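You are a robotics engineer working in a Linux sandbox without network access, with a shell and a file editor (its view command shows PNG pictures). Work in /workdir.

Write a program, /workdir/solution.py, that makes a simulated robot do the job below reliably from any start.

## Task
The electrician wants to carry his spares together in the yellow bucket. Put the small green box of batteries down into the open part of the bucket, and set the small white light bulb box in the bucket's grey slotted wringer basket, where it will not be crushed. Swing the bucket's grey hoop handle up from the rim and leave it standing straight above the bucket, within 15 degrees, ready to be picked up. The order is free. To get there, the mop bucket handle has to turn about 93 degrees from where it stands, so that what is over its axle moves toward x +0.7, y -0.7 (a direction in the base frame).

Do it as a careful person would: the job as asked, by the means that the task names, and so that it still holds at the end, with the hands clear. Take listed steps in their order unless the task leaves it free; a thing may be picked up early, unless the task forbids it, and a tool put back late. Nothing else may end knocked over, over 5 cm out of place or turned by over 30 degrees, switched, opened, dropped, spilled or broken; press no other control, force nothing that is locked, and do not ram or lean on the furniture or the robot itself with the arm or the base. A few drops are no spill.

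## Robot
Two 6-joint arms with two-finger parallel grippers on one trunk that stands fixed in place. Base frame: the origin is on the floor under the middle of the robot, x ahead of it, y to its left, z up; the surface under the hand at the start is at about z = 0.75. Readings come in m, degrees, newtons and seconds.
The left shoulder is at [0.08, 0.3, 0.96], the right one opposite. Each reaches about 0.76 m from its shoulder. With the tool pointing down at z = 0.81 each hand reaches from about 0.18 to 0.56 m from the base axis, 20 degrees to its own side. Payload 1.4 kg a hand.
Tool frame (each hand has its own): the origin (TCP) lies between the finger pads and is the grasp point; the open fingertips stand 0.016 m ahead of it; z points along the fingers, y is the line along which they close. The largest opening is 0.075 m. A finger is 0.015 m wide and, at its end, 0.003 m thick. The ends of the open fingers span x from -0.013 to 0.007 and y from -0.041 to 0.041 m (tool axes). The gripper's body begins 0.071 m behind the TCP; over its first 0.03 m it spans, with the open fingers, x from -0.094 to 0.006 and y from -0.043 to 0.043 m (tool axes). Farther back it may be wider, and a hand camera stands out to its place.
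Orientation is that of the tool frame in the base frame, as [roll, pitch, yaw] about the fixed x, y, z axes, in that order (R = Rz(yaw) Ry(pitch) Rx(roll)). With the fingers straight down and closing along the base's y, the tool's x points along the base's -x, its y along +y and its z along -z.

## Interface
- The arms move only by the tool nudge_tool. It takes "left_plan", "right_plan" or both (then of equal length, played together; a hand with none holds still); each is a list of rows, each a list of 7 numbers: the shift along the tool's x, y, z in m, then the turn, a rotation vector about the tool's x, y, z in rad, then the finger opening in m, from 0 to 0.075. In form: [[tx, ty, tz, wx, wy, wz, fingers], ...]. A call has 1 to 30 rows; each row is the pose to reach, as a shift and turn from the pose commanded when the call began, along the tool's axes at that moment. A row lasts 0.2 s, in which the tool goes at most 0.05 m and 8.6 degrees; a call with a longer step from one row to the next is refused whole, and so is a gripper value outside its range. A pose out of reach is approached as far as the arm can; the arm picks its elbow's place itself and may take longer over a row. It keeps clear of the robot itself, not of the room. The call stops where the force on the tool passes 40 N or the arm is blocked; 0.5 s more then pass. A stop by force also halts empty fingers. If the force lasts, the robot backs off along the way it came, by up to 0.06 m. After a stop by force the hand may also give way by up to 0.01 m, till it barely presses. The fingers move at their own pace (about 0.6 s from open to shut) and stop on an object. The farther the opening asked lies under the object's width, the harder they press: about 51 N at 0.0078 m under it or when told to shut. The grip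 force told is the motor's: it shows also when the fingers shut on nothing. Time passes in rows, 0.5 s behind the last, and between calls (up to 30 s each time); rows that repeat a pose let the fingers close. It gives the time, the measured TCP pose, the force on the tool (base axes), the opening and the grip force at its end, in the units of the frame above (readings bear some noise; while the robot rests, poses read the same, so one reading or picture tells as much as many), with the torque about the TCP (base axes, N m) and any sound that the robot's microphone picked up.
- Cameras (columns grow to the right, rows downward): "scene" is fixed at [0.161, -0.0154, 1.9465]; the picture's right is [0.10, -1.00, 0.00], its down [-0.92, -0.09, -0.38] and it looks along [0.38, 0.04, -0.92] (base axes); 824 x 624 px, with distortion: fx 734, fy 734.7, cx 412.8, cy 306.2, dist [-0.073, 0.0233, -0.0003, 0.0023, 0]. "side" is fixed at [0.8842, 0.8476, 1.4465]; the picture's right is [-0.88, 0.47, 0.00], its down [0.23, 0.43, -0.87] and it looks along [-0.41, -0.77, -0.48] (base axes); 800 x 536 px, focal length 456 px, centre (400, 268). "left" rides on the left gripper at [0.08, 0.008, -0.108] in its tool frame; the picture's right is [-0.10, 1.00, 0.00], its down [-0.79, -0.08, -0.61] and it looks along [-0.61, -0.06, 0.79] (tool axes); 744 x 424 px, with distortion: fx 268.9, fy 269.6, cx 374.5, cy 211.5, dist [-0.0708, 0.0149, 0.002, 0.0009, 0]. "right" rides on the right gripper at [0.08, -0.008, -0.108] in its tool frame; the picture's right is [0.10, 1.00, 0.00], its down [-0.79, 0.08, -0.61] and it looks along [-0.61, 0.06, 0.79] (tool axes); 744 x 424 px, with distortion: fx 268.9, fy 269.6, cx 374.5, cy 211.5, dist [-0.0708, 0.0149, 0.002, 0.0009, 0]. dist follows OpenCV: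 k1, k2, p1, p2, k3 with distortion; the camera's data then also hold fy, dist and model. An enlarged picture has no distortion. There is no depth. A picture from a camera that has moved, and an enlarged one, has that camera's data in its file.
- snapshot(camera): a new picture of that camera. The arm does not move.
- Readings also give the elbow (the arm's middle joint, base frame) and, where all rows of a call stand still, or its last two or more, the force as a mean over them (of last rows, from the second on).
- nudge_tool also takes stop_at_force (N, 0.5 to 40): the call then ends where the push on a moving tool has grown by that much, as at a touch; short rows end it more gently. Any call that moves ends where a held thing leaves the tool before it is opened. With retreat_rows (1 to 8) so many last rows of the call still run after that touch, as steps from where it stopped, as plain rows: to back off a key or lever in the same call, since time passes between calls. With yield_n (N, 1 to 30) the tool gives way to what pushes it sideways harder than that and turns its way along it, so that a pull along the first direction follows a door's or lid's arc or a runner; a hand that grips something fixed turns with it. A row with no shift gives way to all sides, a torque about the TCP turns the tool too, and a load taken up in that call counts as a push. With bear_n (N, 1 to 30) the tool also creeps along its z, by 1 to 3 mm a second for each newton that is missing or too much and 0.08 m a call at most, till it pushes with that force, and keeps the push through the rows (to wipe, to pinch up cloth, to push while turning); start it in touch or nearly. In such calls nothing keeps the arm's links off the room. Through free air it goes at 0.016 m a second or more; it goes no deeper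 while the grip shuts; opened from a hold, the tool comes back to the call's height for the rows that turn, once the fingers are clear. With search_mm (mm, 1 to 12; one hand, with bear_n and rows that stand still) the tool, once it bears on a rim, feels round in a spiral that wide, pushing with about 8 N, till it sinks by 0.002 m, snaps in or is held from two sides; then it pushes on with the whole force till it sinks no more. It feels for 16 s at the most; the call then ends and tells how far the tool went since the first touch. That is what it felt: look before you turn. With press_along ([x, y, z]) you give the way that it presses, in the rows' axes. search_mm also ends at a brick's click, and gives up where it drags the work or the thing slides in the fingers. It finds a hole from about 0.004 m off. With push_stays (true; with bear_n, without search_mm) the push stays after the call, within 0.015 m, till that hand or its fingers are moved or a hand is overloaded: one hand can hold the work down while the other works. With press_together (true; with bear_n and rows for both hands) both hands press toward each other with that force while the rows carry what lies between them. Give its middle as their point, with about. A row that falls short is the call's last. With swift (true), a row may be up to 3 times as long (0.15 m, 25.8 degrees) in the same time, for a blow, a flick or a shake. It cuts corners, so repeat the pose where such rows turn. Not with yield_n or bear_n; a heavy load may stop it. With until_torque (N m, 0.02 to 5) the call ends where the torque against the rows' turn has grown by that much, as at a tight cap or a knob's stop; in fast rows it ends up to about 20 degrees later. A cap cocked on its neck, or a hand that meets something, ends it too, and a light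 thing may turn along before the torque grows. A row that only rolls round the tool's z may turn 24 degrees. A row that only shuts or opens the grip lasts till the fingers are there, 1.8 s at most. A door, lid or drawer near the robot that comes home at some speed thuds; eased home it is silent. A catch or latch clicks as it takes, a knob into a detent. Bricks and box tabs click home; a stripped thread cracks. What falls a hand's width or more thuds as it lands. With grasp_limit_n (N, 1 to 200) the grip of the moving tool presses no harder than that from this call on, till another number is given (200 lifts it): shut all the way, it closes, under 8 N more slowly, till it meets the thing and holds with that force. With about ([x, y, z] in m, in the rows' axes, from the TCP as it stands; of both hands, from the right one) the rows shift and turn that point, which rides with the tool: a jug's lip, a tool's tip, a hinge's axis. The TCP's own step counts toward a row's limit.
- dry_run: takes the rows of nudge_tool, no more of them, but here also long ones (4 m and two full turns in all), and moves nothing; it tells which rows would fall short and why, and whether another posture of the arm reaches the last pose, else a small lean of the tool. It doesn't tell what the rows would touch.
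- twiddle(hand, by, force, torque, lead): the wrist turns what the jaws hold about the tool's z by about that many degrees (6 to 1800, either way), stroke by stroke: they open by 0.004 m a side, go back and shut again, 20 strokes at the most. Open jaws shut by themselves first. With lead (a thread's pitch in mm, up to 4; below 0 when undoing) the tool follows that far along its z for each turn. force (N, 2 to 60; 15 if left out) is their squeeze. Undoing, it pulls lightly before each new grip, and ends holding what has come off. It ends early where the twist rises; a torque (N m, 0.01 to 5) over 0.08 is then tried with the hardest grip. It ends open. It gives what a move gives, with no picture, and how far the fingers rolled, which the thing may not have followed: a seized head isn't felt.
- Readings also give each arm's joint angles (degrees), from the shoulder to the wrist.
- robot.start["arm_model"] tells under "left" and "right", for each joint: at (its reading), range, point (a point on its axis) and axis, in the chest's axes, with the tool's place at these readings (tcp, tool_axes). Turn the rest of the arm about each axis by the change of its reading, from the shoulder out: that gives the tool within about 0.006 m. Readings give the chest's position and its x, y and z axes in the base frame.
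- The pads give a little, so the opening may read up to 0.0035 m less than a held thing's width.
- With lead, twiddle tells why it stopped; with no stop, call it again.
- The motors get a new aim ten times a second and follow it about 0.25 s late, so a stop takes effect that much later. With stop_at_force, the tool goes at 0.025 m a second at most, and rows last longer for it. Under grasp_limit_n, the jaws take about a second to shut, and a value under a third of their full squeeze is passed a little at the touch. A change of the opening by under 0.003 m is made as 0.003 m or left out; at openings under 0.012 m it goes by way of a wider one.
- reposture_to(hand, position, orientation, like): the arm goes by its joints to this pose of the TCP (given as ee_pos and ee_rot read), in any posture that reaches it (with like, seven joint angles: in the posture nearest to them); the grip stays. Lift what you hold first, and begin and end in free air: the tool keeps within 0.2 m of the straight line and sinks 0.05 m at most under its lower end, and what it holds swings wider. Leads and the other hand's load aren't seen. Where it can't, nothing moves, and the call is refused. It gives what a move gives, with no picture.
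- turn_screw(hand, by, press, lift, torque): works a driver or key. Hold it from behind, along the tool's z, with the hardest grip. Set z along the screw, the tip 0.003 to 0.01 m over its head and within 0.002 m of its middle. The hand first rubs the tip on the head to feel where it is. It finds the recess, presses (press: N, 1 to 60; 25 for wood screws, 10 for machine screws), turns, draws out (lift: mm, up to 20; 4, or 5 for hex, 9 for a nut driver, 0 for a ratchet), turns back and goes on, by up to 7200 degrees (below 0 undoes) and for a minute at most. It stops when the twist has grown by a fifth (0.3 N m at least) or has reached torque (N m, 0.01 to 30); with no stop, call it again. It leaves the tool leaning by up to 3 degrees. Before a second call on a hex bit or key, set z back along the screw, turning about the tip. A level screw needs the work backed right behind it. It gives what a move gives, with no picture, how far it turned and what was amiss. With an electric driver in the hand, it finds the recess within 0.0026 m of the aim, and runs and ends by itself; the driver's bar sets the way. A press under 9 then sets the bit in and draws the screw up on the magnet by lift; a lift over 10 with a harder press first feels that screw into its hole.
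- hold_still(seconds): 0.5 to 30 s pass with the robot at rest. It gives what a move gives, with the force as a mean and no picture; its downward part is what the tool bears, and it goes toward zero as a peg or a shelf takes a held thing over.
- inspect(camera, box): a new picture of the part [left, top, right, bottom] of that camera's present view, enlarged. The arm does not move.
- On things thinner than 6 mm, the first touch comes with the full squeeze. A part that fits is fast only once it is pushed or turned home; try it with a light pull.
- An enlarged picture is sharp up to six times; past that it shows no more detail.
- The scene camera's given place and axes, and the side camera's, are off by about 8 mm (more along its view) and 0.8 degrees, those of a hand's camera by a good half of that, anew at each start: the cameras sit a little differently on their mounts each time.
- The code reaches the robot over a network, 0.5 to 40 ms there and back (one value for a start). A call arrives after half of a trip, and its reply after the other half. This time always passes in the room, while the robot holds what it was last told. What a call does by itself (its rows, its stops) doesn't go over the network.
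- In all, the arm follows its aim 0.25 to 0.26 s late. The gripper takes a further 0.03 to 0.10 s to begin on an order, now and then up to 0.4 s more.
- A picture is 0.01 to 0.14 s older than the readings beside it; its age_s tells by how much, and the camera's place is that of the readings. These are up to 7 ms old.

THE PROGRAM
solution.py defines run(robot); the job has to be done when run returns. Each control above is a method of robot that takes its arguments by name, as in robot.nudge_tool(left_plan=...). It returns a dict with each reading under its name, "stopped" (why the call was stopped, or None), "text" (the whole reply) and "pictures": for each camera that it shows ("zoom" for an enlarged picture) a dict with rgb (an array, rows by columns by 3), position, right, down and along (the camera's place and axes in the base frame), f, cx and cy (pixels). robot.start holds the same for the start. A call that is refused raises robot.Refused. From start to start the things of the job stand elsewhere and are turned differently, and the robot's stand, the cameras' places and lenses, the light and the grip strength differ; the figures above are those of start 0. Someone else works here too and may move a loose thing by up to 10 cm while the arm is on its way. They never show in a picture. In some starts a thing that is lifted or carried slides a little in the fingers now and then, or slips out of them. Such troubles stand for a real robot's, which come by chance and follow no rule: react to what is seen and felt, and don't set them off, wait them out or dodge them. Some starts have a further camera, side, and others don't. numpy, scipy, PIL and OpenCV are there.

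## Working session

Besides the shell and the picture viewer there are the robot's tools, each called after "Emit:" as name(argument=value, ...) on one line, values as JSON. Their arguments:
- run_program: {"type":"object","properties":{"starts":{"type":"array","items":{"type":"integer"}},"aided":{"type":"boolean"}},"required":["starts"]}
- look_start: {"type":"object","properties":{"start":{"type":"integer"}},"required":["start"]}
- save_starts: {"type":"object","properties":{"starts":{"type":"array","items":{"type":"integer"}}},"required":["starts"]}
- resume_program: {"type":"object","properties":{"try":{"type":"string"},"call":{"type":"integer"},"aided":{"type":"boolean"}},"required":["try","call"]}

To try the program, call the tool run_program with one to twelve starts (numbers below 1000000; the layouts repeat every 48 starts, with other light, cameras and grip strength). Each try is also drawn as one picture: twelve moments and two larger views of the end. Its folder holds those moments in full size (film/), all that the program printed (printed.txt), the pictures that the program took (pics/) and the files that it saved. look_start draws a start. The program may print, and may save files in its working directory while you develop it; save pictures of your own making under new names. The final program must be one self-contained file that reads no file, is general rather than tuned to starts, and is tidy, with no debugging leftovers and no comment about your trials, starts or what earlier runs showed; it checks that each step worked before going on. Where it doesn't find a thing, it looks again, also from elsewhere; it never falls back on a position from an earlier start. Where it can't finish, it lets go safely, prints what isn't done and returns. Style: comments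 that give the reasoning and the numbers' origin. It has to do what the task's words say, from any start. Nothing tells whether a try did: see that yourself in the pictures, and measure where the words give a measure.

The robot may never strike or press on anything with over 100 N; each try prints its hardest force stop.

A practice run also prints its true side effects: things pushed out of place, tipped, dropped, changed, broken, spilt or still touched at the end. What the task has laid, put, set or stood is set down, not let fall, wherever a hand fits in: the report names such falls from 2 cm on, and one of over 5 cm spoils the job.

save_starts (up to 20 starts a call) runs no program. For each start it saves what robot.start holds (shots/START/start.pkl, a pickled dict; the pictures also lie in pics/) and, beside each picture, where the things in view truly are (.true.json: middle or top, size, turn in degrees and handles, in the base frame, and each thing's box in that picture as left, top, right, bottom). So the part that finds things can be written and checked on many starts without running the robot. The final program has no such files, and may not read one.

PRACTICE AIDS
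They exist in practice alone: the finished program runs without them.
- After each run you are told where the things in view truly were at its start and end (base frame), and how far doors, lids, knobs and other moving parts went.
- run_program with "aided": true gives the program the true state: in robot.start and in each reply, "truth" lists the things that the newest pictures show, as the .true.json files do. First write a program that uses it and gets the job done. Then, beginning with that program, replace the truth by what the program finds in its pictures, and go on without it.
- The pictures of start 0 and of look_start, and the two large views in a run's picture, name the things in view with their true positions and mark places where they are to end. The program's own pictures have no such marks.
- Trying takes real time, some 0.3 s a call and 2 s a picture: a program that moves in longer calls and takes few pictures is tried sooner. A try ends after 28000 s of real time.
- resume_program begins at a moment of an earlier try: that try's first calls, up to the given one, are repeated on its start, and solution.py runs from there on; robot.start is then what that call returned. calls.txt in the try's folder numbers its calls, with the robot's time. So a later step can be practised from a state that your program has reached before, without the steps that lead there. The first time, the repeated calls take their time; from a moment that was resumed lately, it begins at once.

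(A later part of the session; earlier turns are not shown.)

```bash
cd /workdir/runs; S='s/ up \[[^]]*\]//; s/believed.*true/true/'; sed -n '/line_up_battery/,/Not done/p' 018_start59/trace.txt | grep -v " open \|handle battery\|handle load\|find_bucket\|HOOP\|line_up" | sed "$S" | cut -c1-200 | head -60
```

```text
  76.4 #41     enlarged 24: [(0.67, [0.815, 0.285, 0.78]), (0.47, [0.823, 0.308, 0.78]), (0.43, [0.805, 0.258, 0.78])] true ([0.795, 0.288, 0.78], 76.0, 0)
  82.0 #42     follow l err [-0.9 -4.3 -1.4] 0.7deg sag [-1.  1. -7.] q [ 1. 65. 36. 35. 90.  0.] F [-11.7, -0.1, -0.1] w 0.0749 f [0.  0.  0.1]
  82.0 #43     close_up [0.8169 0.2771 0.7795] yaw 74.3 like 0.66 true ([0.795, 0.288, 0.78], 76.0, 0)
  86.6 #44      follow l err [0.5 0.3 2.5] 0.3deg sag [-3. -1. -7.] q [ 11.  65.  76. -30. 107. -84.] F [2.3, 0.0, 1.9] w 0.0749 f [ 0.   0.  -0.1]
  86.6 #45      close_up [0.8108 0.274  0.78  ] yaw 75.0 like 0.64 true ([0.795, 0.288, 0.78], 76.0, 0)
  90.6 #46      follow l err [-1.5  0.8 -5.4] 0.7deg sag [-3. -2. -7.] q [ 13.  68.  77. -38. 113. -84.] F [-1.1, 0.5, 2.4] w 0.0749 f [0.  0.  0.3]
  91.9 #47      follow l err [-0.1 -0.8 -0.4] 0.3deg sag [ 4. -4. 15.] q [ 13.  68.  77. -38. 112. -84.] F [-3.3, 1.3, -1.4] w 0.0749 f [0.  0.  0.3]
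  91.9 #47      push R 0.751 askew 77 tool [0.7422 0.2051 0.8105] az 10 tilt 75
  96.4 #49       follow l err [ -2.8   1.4 -15.6] 2.0deg sag [1. 1. 5.] q [ 16.  97.  27. -15. 115. -83.] F [5.4, -2.9, -2.1] w 0.0000 f [0.  0.  0.6]
 101.7 #50       follow l err [-1.6  4.  -3.4] 1.1deg sag [ 3.  2. 13.] q [  8.  84.  54. -31. 108. -86.] F [3.4, -0.5, -2.2] w 0.0000 f [-0.1  1.2  0. ]
 103.6 #51       follow l err [-0.4  0.1 -2.2] 0.4deg sag [ 1. -2. 11.] q [  9.  67.  76. -37. 110. -85.] F [7.8, -1.2, -3.2] w 0.0000 f [0. 0. 0.]
 109.1 #53     follow l err [ 2.7 -0.   2.8] 0.5deg sag [-1.  1. 10.] q [ 2. 66. 32. 36. 90. -0.] F [3.8, 0.6, 0.1] w 0.0749 f [ 0.   0.  -0.2]
 109.1 #54     close_up [0.8289 0.3009 0.7796] yaw 65.9 like 0.61 true ([0.803, 0.31, 0.78], 66.0, 0)
 115.4 #55      follow l err [ 2.3 -1.1 17.2] 1.4deg sag [-3. -1. -9.] q [  8.  64.  74. -29. 101. -86.] F [1.1, 0.8, 0.4] w 0.0749 f [ 0.   0.  -0.8]
 115.4 #56      close_up [0.8192 0.2965 0.7801] yaw 65.5 like 0.59 true ([0.803, 0.31, 0.78], 66.0, 0)
 119.5 #57      follow l err [-2.7 -0.  -6.8] 1.0deg sag [ 0. -1. -5.] q [ 12.  69.  73. -35. 113. -83.] F [-9.9, 2.9, 4.6] w 0.0749 f [ 0.   0.  -0.3]
 120.8 #58      follow l err [-0.9  1.6 -5.5] 0.7deg sag [ 5. -1. 18.] q [ 12.  70.  73. -36. 112. -84.] F [0.1, 0.4, -3.3] w 0.0749 f [0.  0.  0.1]
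 122.1 #59      follow l err [ 0.2 -0.5 -0.4] 0.2deg sag [ 4. -2. 16.] q [ 12.  69.  73. -36. 113. -84.] F [0.6, 0.1, -1.2] w 0.0749 f [0.  0.  0.1]
 122.1 #59      push R 0.759 askew 66 tool [0.7425 0.2294 0.8106] az 12 tilt 75
 126.6 #61       follow l err [2.2 0.4 3.2] 0.4deg sag [ -4.   2. -14.] q [ 14.  93.  32. -19. 114. -83.] F [5.5, -1.4, -0.7] w 0.0000 f [ 0.   0.  -0.2]
 130.7 #62       follow l err [-0.9  2.6 -1.7] 0.7deg sag [ 3.  4. 12.] q [  7.  87.  46. -26. 109. -85.] F [11.4, -2.6, -6.5] w 0.0000 f [-0.   1.2  0. ]
 132.8 #63       follow l err [-0.6 -0.1 -2.5] 0.4deg sag [ 1. -2. 12.] q [  9.  69.  72. -34. 110. -85.] F [6.6, -0.1, -3.4] w 0.0000 f [0. 0. 0.]
 138.3 #65     follow l err [1.5 0.1 0. ] 0.2deg sag [ 1.  1. 12.] q [-0. 54. 67.  4. 90. -0.] F [8.4, -0.8, -2.8] w 0.0746 f [ 0.  0. -0.]
 138.3 #66     close_up [0.8352 0.3252 0.7804] yaw 52.6 like 0.72 true ([0.816, 0.335, 0.78], 54.0, 0)
 143.1 #67      follow l err [-0.7  1.5 -3.2] 0.5deg sag [-3. -3. -9.] q [  8.  70.  71. -35. 107. -86.] F [-1.1, 0.4, -0.2] w 0.0746 f [0.  0.  0.2]
 143.1 #68      close_up [0.8342 0.321  0.78  ] yaw 52.8 like 0.68 true ([0.816, 0.335, 0.78], 54.0, 0)
 145.6 #69      follow l err [ 0.5  0.2 -0.3] 0.3deg sag [ 4. -4. 14.] q [  8.  68.  69. -26. 106. -84.] F [-1.0, 0.1, -2.3] w 0.0746 f [0.  0.  0.2]
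 145.6 #69      push R 0.774 askew 51 tool [0.7478 0.263  0.8151] az 10 tilt 70
 149.8 #71       follow l err [ 2.6 -0.6  5.4] 0.8deg sag [ -5.   3. -16.] q [ 10.  88.  37. -15. 108. -83.] F [4.6, -0.9, 1.1] w 0.0000 f [ 0.   0.  -0.4]
 153.6 #72       follow l err [-1.1  5.   1.1] 0.9deg sag [ -2.   2. -11.] q [  4.  90.  34. -13. 104. -85.] F [-5.3, 0.6, 2.0] w 0.0000 f [0.2 1.1 0. ]
 155.9 #73       follow l err [ -7.1  -0.2 -12.4] 1.9deg sag [ 8. -2. 22.] q [  5.  69.  67. -23. 105. -85.] F [-3.5, 0.9, -1.8] w 0.0000 f [0. 0. 0.]
 157.5 #74        !! left hand out of reach, approached as far as the arm can: row 1 (row 1: the arm can't take that pose from this posture; short by 0.0 m and 3.0 degrees)
 157.5 #74   PRINT Trouble with putting the battery box in the bucket: the left arm was stopped: out of reach.
 163.0 #75    follow l err [ 8.  -3.5 11.8] 1.1deg sag [-11.   2. -13.] q [-24.  -7.  83.  54.  91.   1.] F [1.2, -0.2, -2.6] w 0.0749 f [ 0.   0.  -0.6]
 163.8 #77    measure_bucket True 0.88 [ 0.6247 -0.0602 44.5967] true ([0.613, -0.059], 45.0, 0, 93.0) L [ 0.7 -0.4  0.1 -2.9 -0.3 -1.4] R [-1.3 -0.1 -0.5 -0.4 -0.2  5.2]
 163.8 #77   stow_battery 
 170.6 #78     follow l err [-1.  -2.9 -2.5] 0.6deg sag [ -1.  -1. -10.] q [-2. 56. 64.  5. 90. -0.] F [-7.2, 0.3, 1.2] w 0.0749 f [0.  0.  0.2]
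 170.6 #79     close_up [0.8456 0.3285 0.7789] yaw 50.3 like 0.70 true ([0.827, 0.342, 0.78], 52.0, 0)
 175.4 #80      follow l err [-0.7  1.1 -1.2] 0.2deg sag [ -2.  -3. -10.] q [  4.  68.  70. -28.  96. -88.] F [-1.9, 0.3, 1.7] w 0.0749 f [0.  0.  0.3]
 175.4 #81      close_up [0.8456 0.3271 0.7796] yaw 51.0 like 0.65 true ([0.827, 0.342, 0.78], 52.0, 0)
 178.9 #82      follow l err [-0.8 -0.4 -1.6] 0.3deg sag [ 1. -1. -1.] q [  4.  68.  70. -27.  96. -88.] F [0.0, 0.8, -0.2] w 0.0749 f [0.  0.  0.4]
 178.9 #82      push R 0.786 askew 49 tool [0.7565 0.277  0.8147] az 2 tilt 70
 183.0 #84       follow l err [ 1.  -1.  -0.6] 0.2deg sag [ -3.   3. -10.] q [  7.  87.  40. -17.  98. -87.] F [-5.0, -0.6, 1.5] w 0.0000 f [0. 0. 0.]
 186.5 #85       follow l err [-2.5  4.6 -7.7] 1.1deg sag [-0.  2. -3.] q [  2.  91.  32. -13.  94. -89.] F [-13.5, -0.2, 5.3] w 0.0000 f [0.3 1.1 0. ]
 188.9 #86       follow l err [ -6.3  -0.4 -12.6] 1.6deg sag [ 8. -1. 22.] q [  2.  70.  67. -24.  95. -88.] F [-2.2, 0.3, -2.5] w 0.0000 f [0. 0. 0.]
 193.8 #88     follow l err [ 0.2 -1.3 -0.7] 0.2deg sag [ 2.  3. 13.] q [-2. 59. 58.  8. 90.  0.] F [-6.9, 0.0, -2.0] w 0.0749 f [0.  0.  0.1]
 193.8 #89     close_up [0.8575 0.3436 0.7802] yaw 44.8 like 0.72 true ([0.838, 0.354, 0.78], 46.0, 0)
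 193.8 #89   PRINT Trouble with putting the battery box in the bucket: the battery box is out of reach.
 200.0 #90    follow l err [0.1 2.1 0. ] 0.7deg sag [-4. -1. -1.] q [-25. -10.  90.  50.  91.  -0.] F [3.2, -1.2, 0.8] w 0.0749 f [0. 0. 0.]
 200.0 #91    measure_bucket True 0.88 [ 0.6249 -0.06   44.5933] true ([0.613, -0.059], 45.0, 0, 93.0) L [ 0.7 -0.4  0.1 -2.9 -0.3 -1.4] R [-1.3 -0.1 -0.5 -0.4 -0.2  5.2]
 200.0 #91   stow_battery 
 206.6 #92     follow l err [ 1.8 -3.7  0.1] 0.6deg sag [-3. -1. -9.] q [-3. 64. 48. 13. 90.  0.] F [-0.8, -0.2, 0.7] w 0.0749 f [ 0.  0. -0.]
 206.6 #93     close_up [0.8585 0.3406 0.78  ] yaw 44.3 like 0.70 true ([0.838, 0.354, 0.78], 46.0, 0)
 206.6 #93   PRINT Trouble with putting the battery box in the bucket: the battery box is out of reach.
 212.8 #94    follow l err [-1.4 -0.2 -0.5] 0.7deg sag [-3.  1. -1.] q [-25. -10.  91.  50.  91.   0.] F [-1.9, -0.1, -2.7] w 0.0749 f [0. 0. 0.]
 212.8 #95    measure_bucket True 0.88 [ 0.625  -0.0599 44.5906] true ([0.613, -0.059], 45.0, 0, 93.0) L [ 0.7 -0.4  0.1 -2.9 -0.3 -1.4] R [-1.3 -0.1 -0.5 -0.4 -0.2  5.2]
 212.8 #95   stow_battery 
 219.5 #96     follow l err [ 0.1 -3.4  3.1] 0.8deg sag [ -2.  -0. -12.] q [-3. 63. 50. 12. 90. -0.] F [5.3, -0.5, 2.3] w 0.0749 f [ 0.   0.  -0.2]
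 219.5 #97     close_up [0.8582 0.3421 0.7801] yaw 44.4 like 0.70 true ([0.838, 0.354, 0.78], 46.0, 0)
 219.5 #97   PRINT Trouble with putting the battery box in the bucket: the battery box is out of reach.
```

```bash
cd /workdir/runs; S='s/ up \[[^]]*\]//; s/believed.*true/true/; s/ L \[.*//'; sed -n '/line_up_battery/,/attempt raising/p' 018_start82/trace.txt | grep -v " open \|handle battery\|find_bucket\|HOOP\|line_up" | sed "$S" | cut -c1-190; cat 018_start82/printed.txt | tail -5
```

```text
  79.3 #42     enlarged 8: [(0.78, [0.787, 0.276, 0.78]), (0.59, [0.78, 0.268, 0.78]), (0.39, [0.8, 0.306, 0.78])] true ([0.792, 0.272, 0.78], -132.0, 0)
  84.0 #43     follow l err [ 0.8 -3.6  2.4] 1.0deg sag [ -2.   0. -11.] q [ 2. 53. 57. 24. 90. -0.] F [-10.0, -0.4, -0.1] w 0.0749 f [ 0.   0.  -0.2]
  84.0 #44     close_up [0.7826 0.2765 0.7771] yaw 47.4 like 0.70 true ([0.792, 0.272, 0.78], -132.0, 0)
  88.1 #45      follow l err [-1.2 -0.4 -2.7] 0.4deg sag [ -2.  -1. -10.] q [ 10.  58.  69.  -4. 114.  15.] F [1.2, 0.0, 2.3] w 0.0749 f [0. 0. 0.]
  88.1 #46      close_up [0.7788 0.2757 0.7804] yaw 47.6 like 0.69 true ([0.792, 0.272, 0.78], -132.0, 0)
  91.0 #47      follow l err [ -3.9   0.8 -10.6] 1.3deg sag [2. 3. 1.] q [  9.  72.  40.  12. 119.  17.] F [-14.4, 1.8, -0.4] w 0.0749 f [0.  0.  0.6]
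  92.3 #48      follow l err [0.3 0.2 3.3] 0.3deg sag [2. 1. 9.] q [  9.  71.  39.  12. 119.  17.] F [-4.8, 0.2, -0.7] w 0.0749 f [0.  0.  0.4]
  92.3 #48      twist R 0.719 askew 50 tool [0.7594 0.2588 0.7924] az 24 tilt 62
  94.6 #49       follow l err [ 1.4 -0.4  0.9] 0.4deg sag [-0.  2. -7.] q [  9.  82.  33.   7. 118.  17.] F [4.4, -0.6, 0.0] w 0.0749 f [0.  0.  0.3]
  97.3 #50       grip (12.0, np.float64(0.032), 0.06999999999999999) True w 0.0452
 101.0 #51       follow l err [1.7 6.4 2.1] 1.3deg sag [ 1. -5. 10.] q [  3.  69.  62. -12.  92.   1.] F [13.7, 0.2, -4.4] w 0.0426 f [0.  0.  0.3]
 103.8 #53       follow l err [ 0.2  0.2 -3.7] 0.5deg sag [ 0. -2. 12.] q [  3.  55.  77. -14.  92.   1.] F [7.1, -0.1, -1.5] w 0.0746 f [0. 0. 0.]
 103.8 #53     handle load 
 105.6 #54     follow l err [-0.9 -0.2 -1.9] 0.2deg sag [ 2.  2. 14.] q [ 2. 52. 60. 23. 90.  0.] F [-2.2, 0.1, -3.4] w 0.0746 f [0.  0.  0.1]
 105.6 #55     close_up [0.7864 0.2757 0.7802] yaw 8.8 like 0.72 true ([0.794, 0.268, 0.78], -171.0, 0)
 105.6 #55    swing [ 0.6405 -0.0224 45.8382] -> [  0.5811   0.0313 112.7225]
 112.6 #57     follow l err [ 0.5 -0.3 -3.6] 0.3deg sag [ -0.  -1. -11.] q [12. 44. 48. 20. 83. -3.] F [-1.1, 0.5, 1.2] w 0.0568 f [0.  0.  0.3]
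 112.6 #58     measure_bucket True 0.84 [ 0.6384 -0.0211 46.5435] true ([0.648, -0.024], 45.0, 0, 93.0)
 114.6 #59     follow l err [ 3.4 -1.2  3.2] 0.9deg sag [-0. -1. -7.] q [13. 47. 46. 18. 84. -3.] F [4.9, 0.2, 2.4] w 0.0568 f [0. 0. 0.]
 115.9 #60     follow l err [-1.2  1.5 -6. ] 0.8deg sag [-2.  1. 12.] q [12. 46. 49. 18. 83. -3.] F [9.6, -1.2, 2.3] w 0.0568 f [0.  0.  0.4]
 117.2 #61     follow l err [-0.2 -0.8  8.1] 0.8deg sag [ 0. -1. -1.] q [13. 46. 47. 18. 84. -3.] F [-7.8, 1.6, -3.1] w 0.0568 f [ 0.   0.  -0.1]
 119.3 #62     follow l err [ 0.5 -0.2 -2.2] 0.3deg sag [ 1. -2. -5.] q [13. 54. 44. 14. 84. -2.] F [-12.6, 3.2, -3.1] w 0.0568 f [0. 0. 0.]
 120.8 #63     grip (200, 0.007, 0.022) True w 0.0142
 120.8 #63     drag [0.1729 0.0408 1.0142] yaw 114.0
 128.8 #65      follow l err [  7.6 -22.5  -4.3] 6.9deg sag [-7. 22.  1.] q [ 36.  22.  86.  48. 153.  70.] F [-1.4, 1.0, -0.2] w 0.0132 f [0. 0. 0.]
 128.8 #66      measure_bucket True 0.76 [  0.6134   0.0132 119.4186] true ([0.616, 0.015], 119.0, 0, 93.0)
 132.4 #67      follow l err [  7.6 -19.2  -2.5] 7.3deg sag [-8. 21.  3.] q [ 32.   9. 105.  25. 147.  51.] F [2.8, -4.5, 0.5] w 0.0129 f [0. 0. 0.]
 132.4 #68      measure_bucket True 0.82 [  0.5899   0.0333 112.9409] true ([0.594, 0.036], 113.0, 0, 93.0)
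 134.4 #69     relax l err [ 0.3 -2.2 -0.6] 0.5deg sag [-0.  2.  1.] q [ 32.   9. 105.  25. 147.  52.] F [-0.1, 0.0, 0.7] w 0.0129 f [0. 0. 0.]
 137.0 #71     follow l err [-1.1 -0.1 -2.9] 0.2deg sag [-0. -0. 10.] q [ 35.   7.  96.  41. 149.  56.] F [0.1, 1.7, -2.9] w 0.0545 f [0. 0. 0.]
 137.0 #72     measure_bucket True 0.81 [  0.5924   0.0344 112.7025] true ([0.594, 0.036], 113.0, 0, 93.0)
 137.0 #72    pick 
 143.1 #74     follow l err [-0.1  1.7 -0.9] 0.2deg sag [-1. -0. -7.] q [ 2. 53. 58. 24. 90. -0.] F [-6.9, -0.1, -0.4] w 0.0746 f [0.  0.  0.1]
 143.1 #75     close_up [0.7856 0.2758 0.778 ] yaw 9.0 like 0.71 true ([0.794, 0.268, 0.78], -171.0, 0)
 145.1 #76      follow l err [ 1.3 -0.9  0.5] 0.5deg sag [-0. -1. -7.] q [ 4. 67. 48.  6. 96.  3.] F [-0.7, 1.3, 0.0] w 0.0746 f [0. 0. 0.]
 145.1 #77      close_up [0.7853 0.2737 0.7797] yaw 8.3 like 0.62 true ([0.794, 0.268, 0.78], -171.0, 0)
 148.9 #78      follow l err [-0.   0.8 -3.1] 0.3deg sag [ 1.  1. 12.] q [ 3. 54. 76. -9. 92.  1.] F [6.4, -0.7, -1.6] w 0.0746 f [0.  0.  0.2]
 148.9 #78      lift R 0.726 askew 10 tool [0.7578 0.2704 0.7837] az -1 tilt 58
 151.8 #79       follow l err [-0.4  0.  -0.9] 0.0deg sag [-1.  2. -8.] q [ 3. 76. 45.  1. 92.  1.] F [-10.8, 0.8, 1.8] w 0.0746 f [0.  0.  0.3]
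 154.9 #80       grip (20, np.float64(0.032), np.float64(0.045)) True w 0.0403
 157.2 #81       follow l err [-0.6 -0.4 -4.3] 0.2deg sag [10. -1. 37.] q [ 3. 68. 50.  4. 92.  1.] F [9.2, -0.1, -3.4] w 0.0403 f [0.  0.  3.8]
 157.2 #81     handle load [-0.0132  0.      0.0248] yaw 179.9
 157.2 #81    lower 
 162.3 #82     follow l err [-1.7 -0.5  6.9] 0.8deg sag [ 0. -4. 18.] q [11. 35. 30. 71. 80. 37.] F [-3.5, 0.3, -6.1] w 0.0403 f [0.  0.  3.3]
 162.3 #83     in_hand step [-0.  0.  0.  0.  0.  0.] like 0.48 true ([0.578, 0.145, 1.128], -178.0, 38)
 162.3 #83     measure_bucket True 0.81 [  0.5843   0.0377 113.0029] true ([0.594, 0.036], 113.0, 0, 93.0)
 162.3 #83     descent clearance 0.0077 end [0.0501 0.0412 0.8024] yaw -54.2
 166.2 #84     follow l err [  0.   -0.1 -10.9] 1.7deg sag [ 2. -5. 13.] q [12. 40. 33. 76. 81. 38.] F [-5.3, 1.0, -6.8] w 0.0403 f [0.  0.  3.9]
 167.6 #85     follow l err [-0.9  0.3  7.5] 0.9deg sag [ 1. -3. 14.] q [12. 39. 31. 77. 82. 38.] F [10.9, -2.4, 5.5] w 0.0403 f [0.  0.  3.3]
 167.6 #86     in_hand step [-0.  0.  0.  0.  0.  0.] like 0.47 true ([0.565, 0.145, 1.077], -176.0, 41)
 167.6 #86     measure_bucket True 0.82 [  0.5853   0.0381 112.9695] true ([0.594, 0.036], 113.0, 0, 93.0)
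 170.5 #87     follow l err [-0.3 -1.7 -4.1] 0.6deg sag [ 2. -4.  9.] q [13. 45. 32. 78. 79. 39.] F [-11.6, 2.5, -8.5] w 0.0403 f [0.  0.  3.6]
 170.5 #88     in_hand step [-0.  0.  0.  0.  0.  0.] like 0.47 true ([0.558, 0.127, 1.013], -177.0, 49)
 170.5 #88     measure_bucket True 0.71 [  0.5864   0.0372 112.7757] true ([0.594, 0.036], 113.0, 0, 93.0)
 173.4 #89     follow l err [ 6.6 -2.1 -4.2] 0.9deg sag [-6. -4.  9.] q [16. 54. 28. 79. 75. 41.] F [4.8, -1.5, 1.0] w 0.0403 f [0.  0.  3.9]
 174.7 #90     follow l err [ 0.6  0.6 -1.1] 0.3deg sag [-2. -3. 17.] q [16. 53. 29. 80. 75. 41.] F [9.0, -3.1, 2.2] w 0.0403 f [0. 0. 4.]
 177.2 #91     follow l err [13.8 -3.1 -2.7] 3.3deg sag [-10.  -0.   8.] q [16. 62. 27. 78. 64. 44.] F [4.8, -1.2, -1.2] w 0.0403 f [0.  0.  4.2]
 178.5 #92     follow l err [ 9.7 -4.8  3.2] 3.0deg sag [-11.   1.  13.] q [16. 61. 28. 79. 64. 44.] F [5.7, -1.8, -1.1] w 0.0403 f [0. 0. 4.]
 183.2 #93     follow l err [24.3 -8.2 -0.9] 7.1deg sag [-27.   4.   1.] q [17. 70. 27. 78. 63. 80.] F [-4.0, 0.8, -3.6] w 0.0403 f [0. 0. 4.]
 185.2 #94     follow l err [28.8 -7.1  9.1] 8.5deg sag [-27.   6.   6.] q [17. 69. 27. 77. 63. 80.] F [-5.0, 0.0, -3.8] w 0.0403 f [0.  0.  3.5]
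 185.2 #94   PRINT Trouble with putting the battery box in the bucket: the hand is held up 0.061 m over the floor.
 190.6 #95    follow l err [0.9 1.  6. ] 0.7deg sag [ 3. -0.  9.] q [13. 46. 29. 80. 80. 39.] F [-9.4, 1.0, -5.6] w 0.0403 f [0.  0.  3.5]
 192.7 #96    follow l err [ 0.8 -0.9  6.6] 0.9deg sag [ 1.  0. 17.] q [11. 35. 30. 73. 81. 37.] F [-2.2, 0.2, -2.9] w 0.0403 f [0.  0.  3.5]
 196.0 #97    follow l err [0.3 0.4 1. ] 0.3deg sag [ 3.  4. 16.] q [-25. -10.  90.  50.  90.   0.] F [3.9, 0.4, 1.7] w 0.0403 f [0.  0.  3.4]
 196.0 #98    measure_bucket True 0.81 [  0.5914   0.0357 112.9507] true ([0.594, 0.036], 113.0, 0, 93.0)
 196.0 #98   stow_battery 
 196.0 #98    lower 
 201.9 #99     follow l err [ 1.8 -2.8  3.3] 0.6deg sag [ 2. -3.  7.] q [12. 36. 30. 71. 81. 37.] F [-8.6, 1.8, -8.2] w 0.0403 f [0.  0.  3.2]
 201.9 #100    in_hand step [-0.  0.  0.  0.  0.  0.] like 0.51 true ([0.577, 0.145, 1.109], -177.0, 39)
 201.9 #100    measure_bucket True 0.62 [  0.5989   0.0332 112.1243] true ([0.594, 0.036], 113.0, 0, 93.0)
 201.9 #100    descent clearance 0.0071 end [0.0452 0.0293 0.8043] yaw -58.7
 207.6 #101    follow l err [-0.5  0.7 -6. ] 1.0deg sag [ 3. -5.  8.] q [12. 40. 32. 73. 81. 38.] F [-3.7, 0.0, -3.2] w 0.0403 f [0.  0.  3.6]
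 208.9 #102    follow l err [ 0.8 -1.3 -2. ] 0.2deg sag [ 1. -4. 26.] q [12. 40. 33. 72. 81. 38.] F [2.5, -0.7, -2.3] w 0.0403 f [0.  0.  3.7]
 208.9 #103    in_hand step [-0.  0.  0.  0.  0.  0.] like 0.49 true ([0.58, 0.139, 1.07], -178.0, 41)
 208.9 #103    measure_bucket True 0.71 [  0.5969   0.0345 112.3562] true ([0.594, 0.036], 113.0, 0, 93.0)
 211.6 #104    follow l err [ 2.2 -1.8 -4.9] 0.4deg sag [ 2. -5.  9.] q [13. 45. 34. 72. 80. 40.] F [3.5, -1.1, 0.9] w 0.0403 f [0.  0.  4.1]
 212.9 #105    follow l err [ 1.7  1.1 -1.2] 0.4deg sag [ 1. -0. 20.] q [13. 45. 34. 73. 80. 40.] F [11.0, -2.6, 3.5] w 0.0403 f [0.  0.  4.2]
 212.9 #106    in_hand step [-0.  0.  0.  0.  0.  0.] like 0.45 true ([0.578, 0.124, 1.017], -178.0, 46)
 212.9 #106    measure_bucket True 0.53 [  0.5974   0.0358 112.2379] true ([0.594, 0.036], 113.0, 0, 93.0)
 217.5 #107    follow l err [ 0.3 -0.6 -5.5] 0.8deg sag [-0. -5.  9.] q [16. 51. 34. 73. 75. 39.] F [10.2, -1.8, 3.0] w 0.0403 f [0.  0.  4.5]
 218.8 #108    follow l err [-0.4 -0.9  5.7] 0.5deg sag [ 1. -3. 13.] q [16. 50. 34. 73. 75. 39.] F [2.6, 0.1, -3.3] w 0.0403 f [0.  0.  4.1]
 221.7 #109    follow l err [-0.   2.4 -3.6] 1.0deg sag [-0. -5.  7.] q [15. 60. 34. 75. 63. 49.] F [-13.3, 3.4, -5.0] w 0.0403 f [0.  0.  4.4]
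 226.2 #110    follow l err [ 0.6 -1.7 -1.8] 0.5deg sag [-1. -3.  5.] q [17. 67. 33. 77. 62. 84.] F [2.5, -0.5, -0.4] w 0.0403 f [0.  0.  4.5]
 228.9 #111    follow l err [ 1.2 -1.5 -4.8] 0.6deg sag [ 2. -4.  7.] q [18. 70. 34. 71. 78. 87.] F [6.7, -1.9, -2.1] w 0.0403 f [0.  0.  4.8]
 230.2 #112    follow l err [ 2.3 -2.4  0. ] 0.6deg sag [ 4. -4. 21.] q [18. 69. 34. 71. 78. 87.] F [1.3, -0.6, -3.4] w 0.0403 f [0.  0.  4.8]
 231.8 #113    follow l err [ 0.6  1.6 -0.2] 0.3deg sag [2. 1. 6.] q [18. 68. 37. 69. 78. 87.] F [12.3, -3.5, 1.9] w 0.0403 f [0. 0. 0.]
 235.9 #115    follow l err [-0.4  0.8  2.2] 0.3deg sag [1. 0. 8.] q [15. 63. 34. 77. 60. 68.] F [-3.9, 0.1, -2.5] w 0.0472 f [0. 0. 0.]
 235.9 #116    close_up [0.5583 0.0766 0.7912] yaw 27.0 like 0.59 true ([0.565, 0.073, 0.794], -173.0, 90)
 242.0 #117    follow l err [-1.9  0.8 -2.2] 0.9deg sag [-1.  3.  6.] q [13. 45. 34. 73. 80. 39.] F [-3.3, 1.5, -2.4] w 0.0472 f [0. 0. 0.]
 244.3 #118    follow l err [ 0.  -0.   3.8] 0.7deg sag [-1.  1.  6.] q [11. 35. 32. 68. 80. 37.] F [9.0, -1.7, 6.9] w 0.0472 f [0. 0. 0.]
 244.3 #118 attempt putting the battery box in the bucket True cpu 43
 244.3 #118 attempt turning the bucket back
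 244.3 #118  swing_back 
 244.3 #118   swing [  0.5974   0.0358 112.2379] -> [ 0.6405 -0.0224 45.8382]
 248.2 #120    follow l err [-1.4  0.2 -1.5] 0.7deg sag [-2.  1.  5.] q [ 38.  25.  68.  74. 157.  76.] F [5.5, -7.2, 3.6] w 0.0551 f [0.  0.  0.1]
 248.2 #121    measure_bucket True 0.71 [  0.594    0.0373 111.8174] true ([0.594, 0.036], 113.0, 0, 93.0)
 250.6 #122    follow l err [ 1.1  0.5 -0.8] 0.3deg sag [-2.  1.  3.] q [ 36.  22.  77.  62. 157.  69.] F [3.0, -5.2, 1.9] w 0.0551 f [0.  0.  0.2]
 252.7 #123    follow l err [ 0.4  0.3 -0.5] 0.3deg sag [-1.  1.  4.] q [ 33.  21.  87.  45. 155.  61.] F [2.7, -4.2, 1.1] w 0.0551 f [0.  0.  0.2]
 253.8 #124    grip (200, 0.007, 0.022) True w 0.0135
 253.8 #124    drag [0.1729 0.0408 1.0142] yaw 114.0
 261.6 #126     follow l err [ 5.1 12.4 -0.1] 5.4deg sag [ -3. -11.  -8.] q [12. 56. 41. 15. 85.  2.] F [-9.7, 2.0, -3.2] w 0.0132 f [0.  0.  0.2]
 261.6 #127     measure_bucket True 0.80 [ 0.6902 -0.0312 61.9964] true ([0.694, -0.028], 62.0, 0, 93.0)
 265.3 #128     follow l err [ 6.9 11.4 -0.1] 6.1deg sag [ -5. -10.  -8.] q [11. 57. 38. 18. 77. -1.] F [-10.5, 2.3, -2.8] w 0.0132 f [0.  0.  0.2]
 265.3 #129     measure_bucket True 0.75 [ 0.6667 -0.0299 55.6661] true ([0.672, -0.028], 56.0, 0, 93.0)
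 268.8 #130     follow l err [ 4.9  8.5 -0.1] 6.2deg sag [ -5. -12.  -8.] q [10. 58. 36. 20. 69. -4.] F [-0.9, 1.2, 0.6] w 0.0132 f [0.  0.  0.2]
 271.1 #132    relax l err [0.3 0.8 0.2] 1.0deg sag [-0. -1. -0.] q [10. 58. 35. 20. 69. -1.] F [6.7, -0.1, 1.8] w 0.0125 f [0.  0.  0.2]
 274.3 #134    follow l err [-1.5 -0.6  1.7] 0.2deg sag [-1.  3. 11.] q [ 9. 52. 34. 27. 68. -2.] F [-10.7, 0.7, -5.1] w 0.0548 f [0. 0. 0.]
 274.3 #135    measure_bucket True 0.74 [ 0.6349 -0.0276 47.5633] true ([0.641, -0.027], 47.0, 0, 93.0)
 274.3 #135 attempt turning the bucket back True cpu 46
 274.3 #135 attempt raising the hoop
185 s: Trouble with putting the battery box in the bucket: the hand is held up 0.061 m over the floor.
314 s: Done: both boxes are in the bucket and its hoop stands upright.
314 s: real time 1857 s, cpu 50 s
```

```bash
cd /workdir/dev; wc -l src/*.py; cat build.sh; ls /workdir/runs | tail -20
```

```text
   92 src/a_base.py
  278 src/b_vision.py
  112 src/c_models.py
  172 src/d_boxes.py
  145 src/e_body.py
  312 src/f_plan.py
  264 src/g_scene.py
  388 src/h_job.py
 1763 total
#!/bin/bash
# build.sh dev LIMIT | final
cd /workdir/dev
cat src/*.py > ../solution.py
if [ "$1" = dev ]; then sed "s/LIMIT/$2/" tail.py >> ../solution.py; fi
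python -m py_compile ../solution.py && wc -l ../solution.py; python -m pyflakes ../solution.py 2>/dev/null | head
015_start41
016_start10
017_start10
017_start11
017_start20
017_start36
017_start4
017_start7
018_start51
018_start55
018_start58
018_start59
018_start66
018_start70
018_start74
018_start76
018_start81
018_start82
018_start86
018_start89
```

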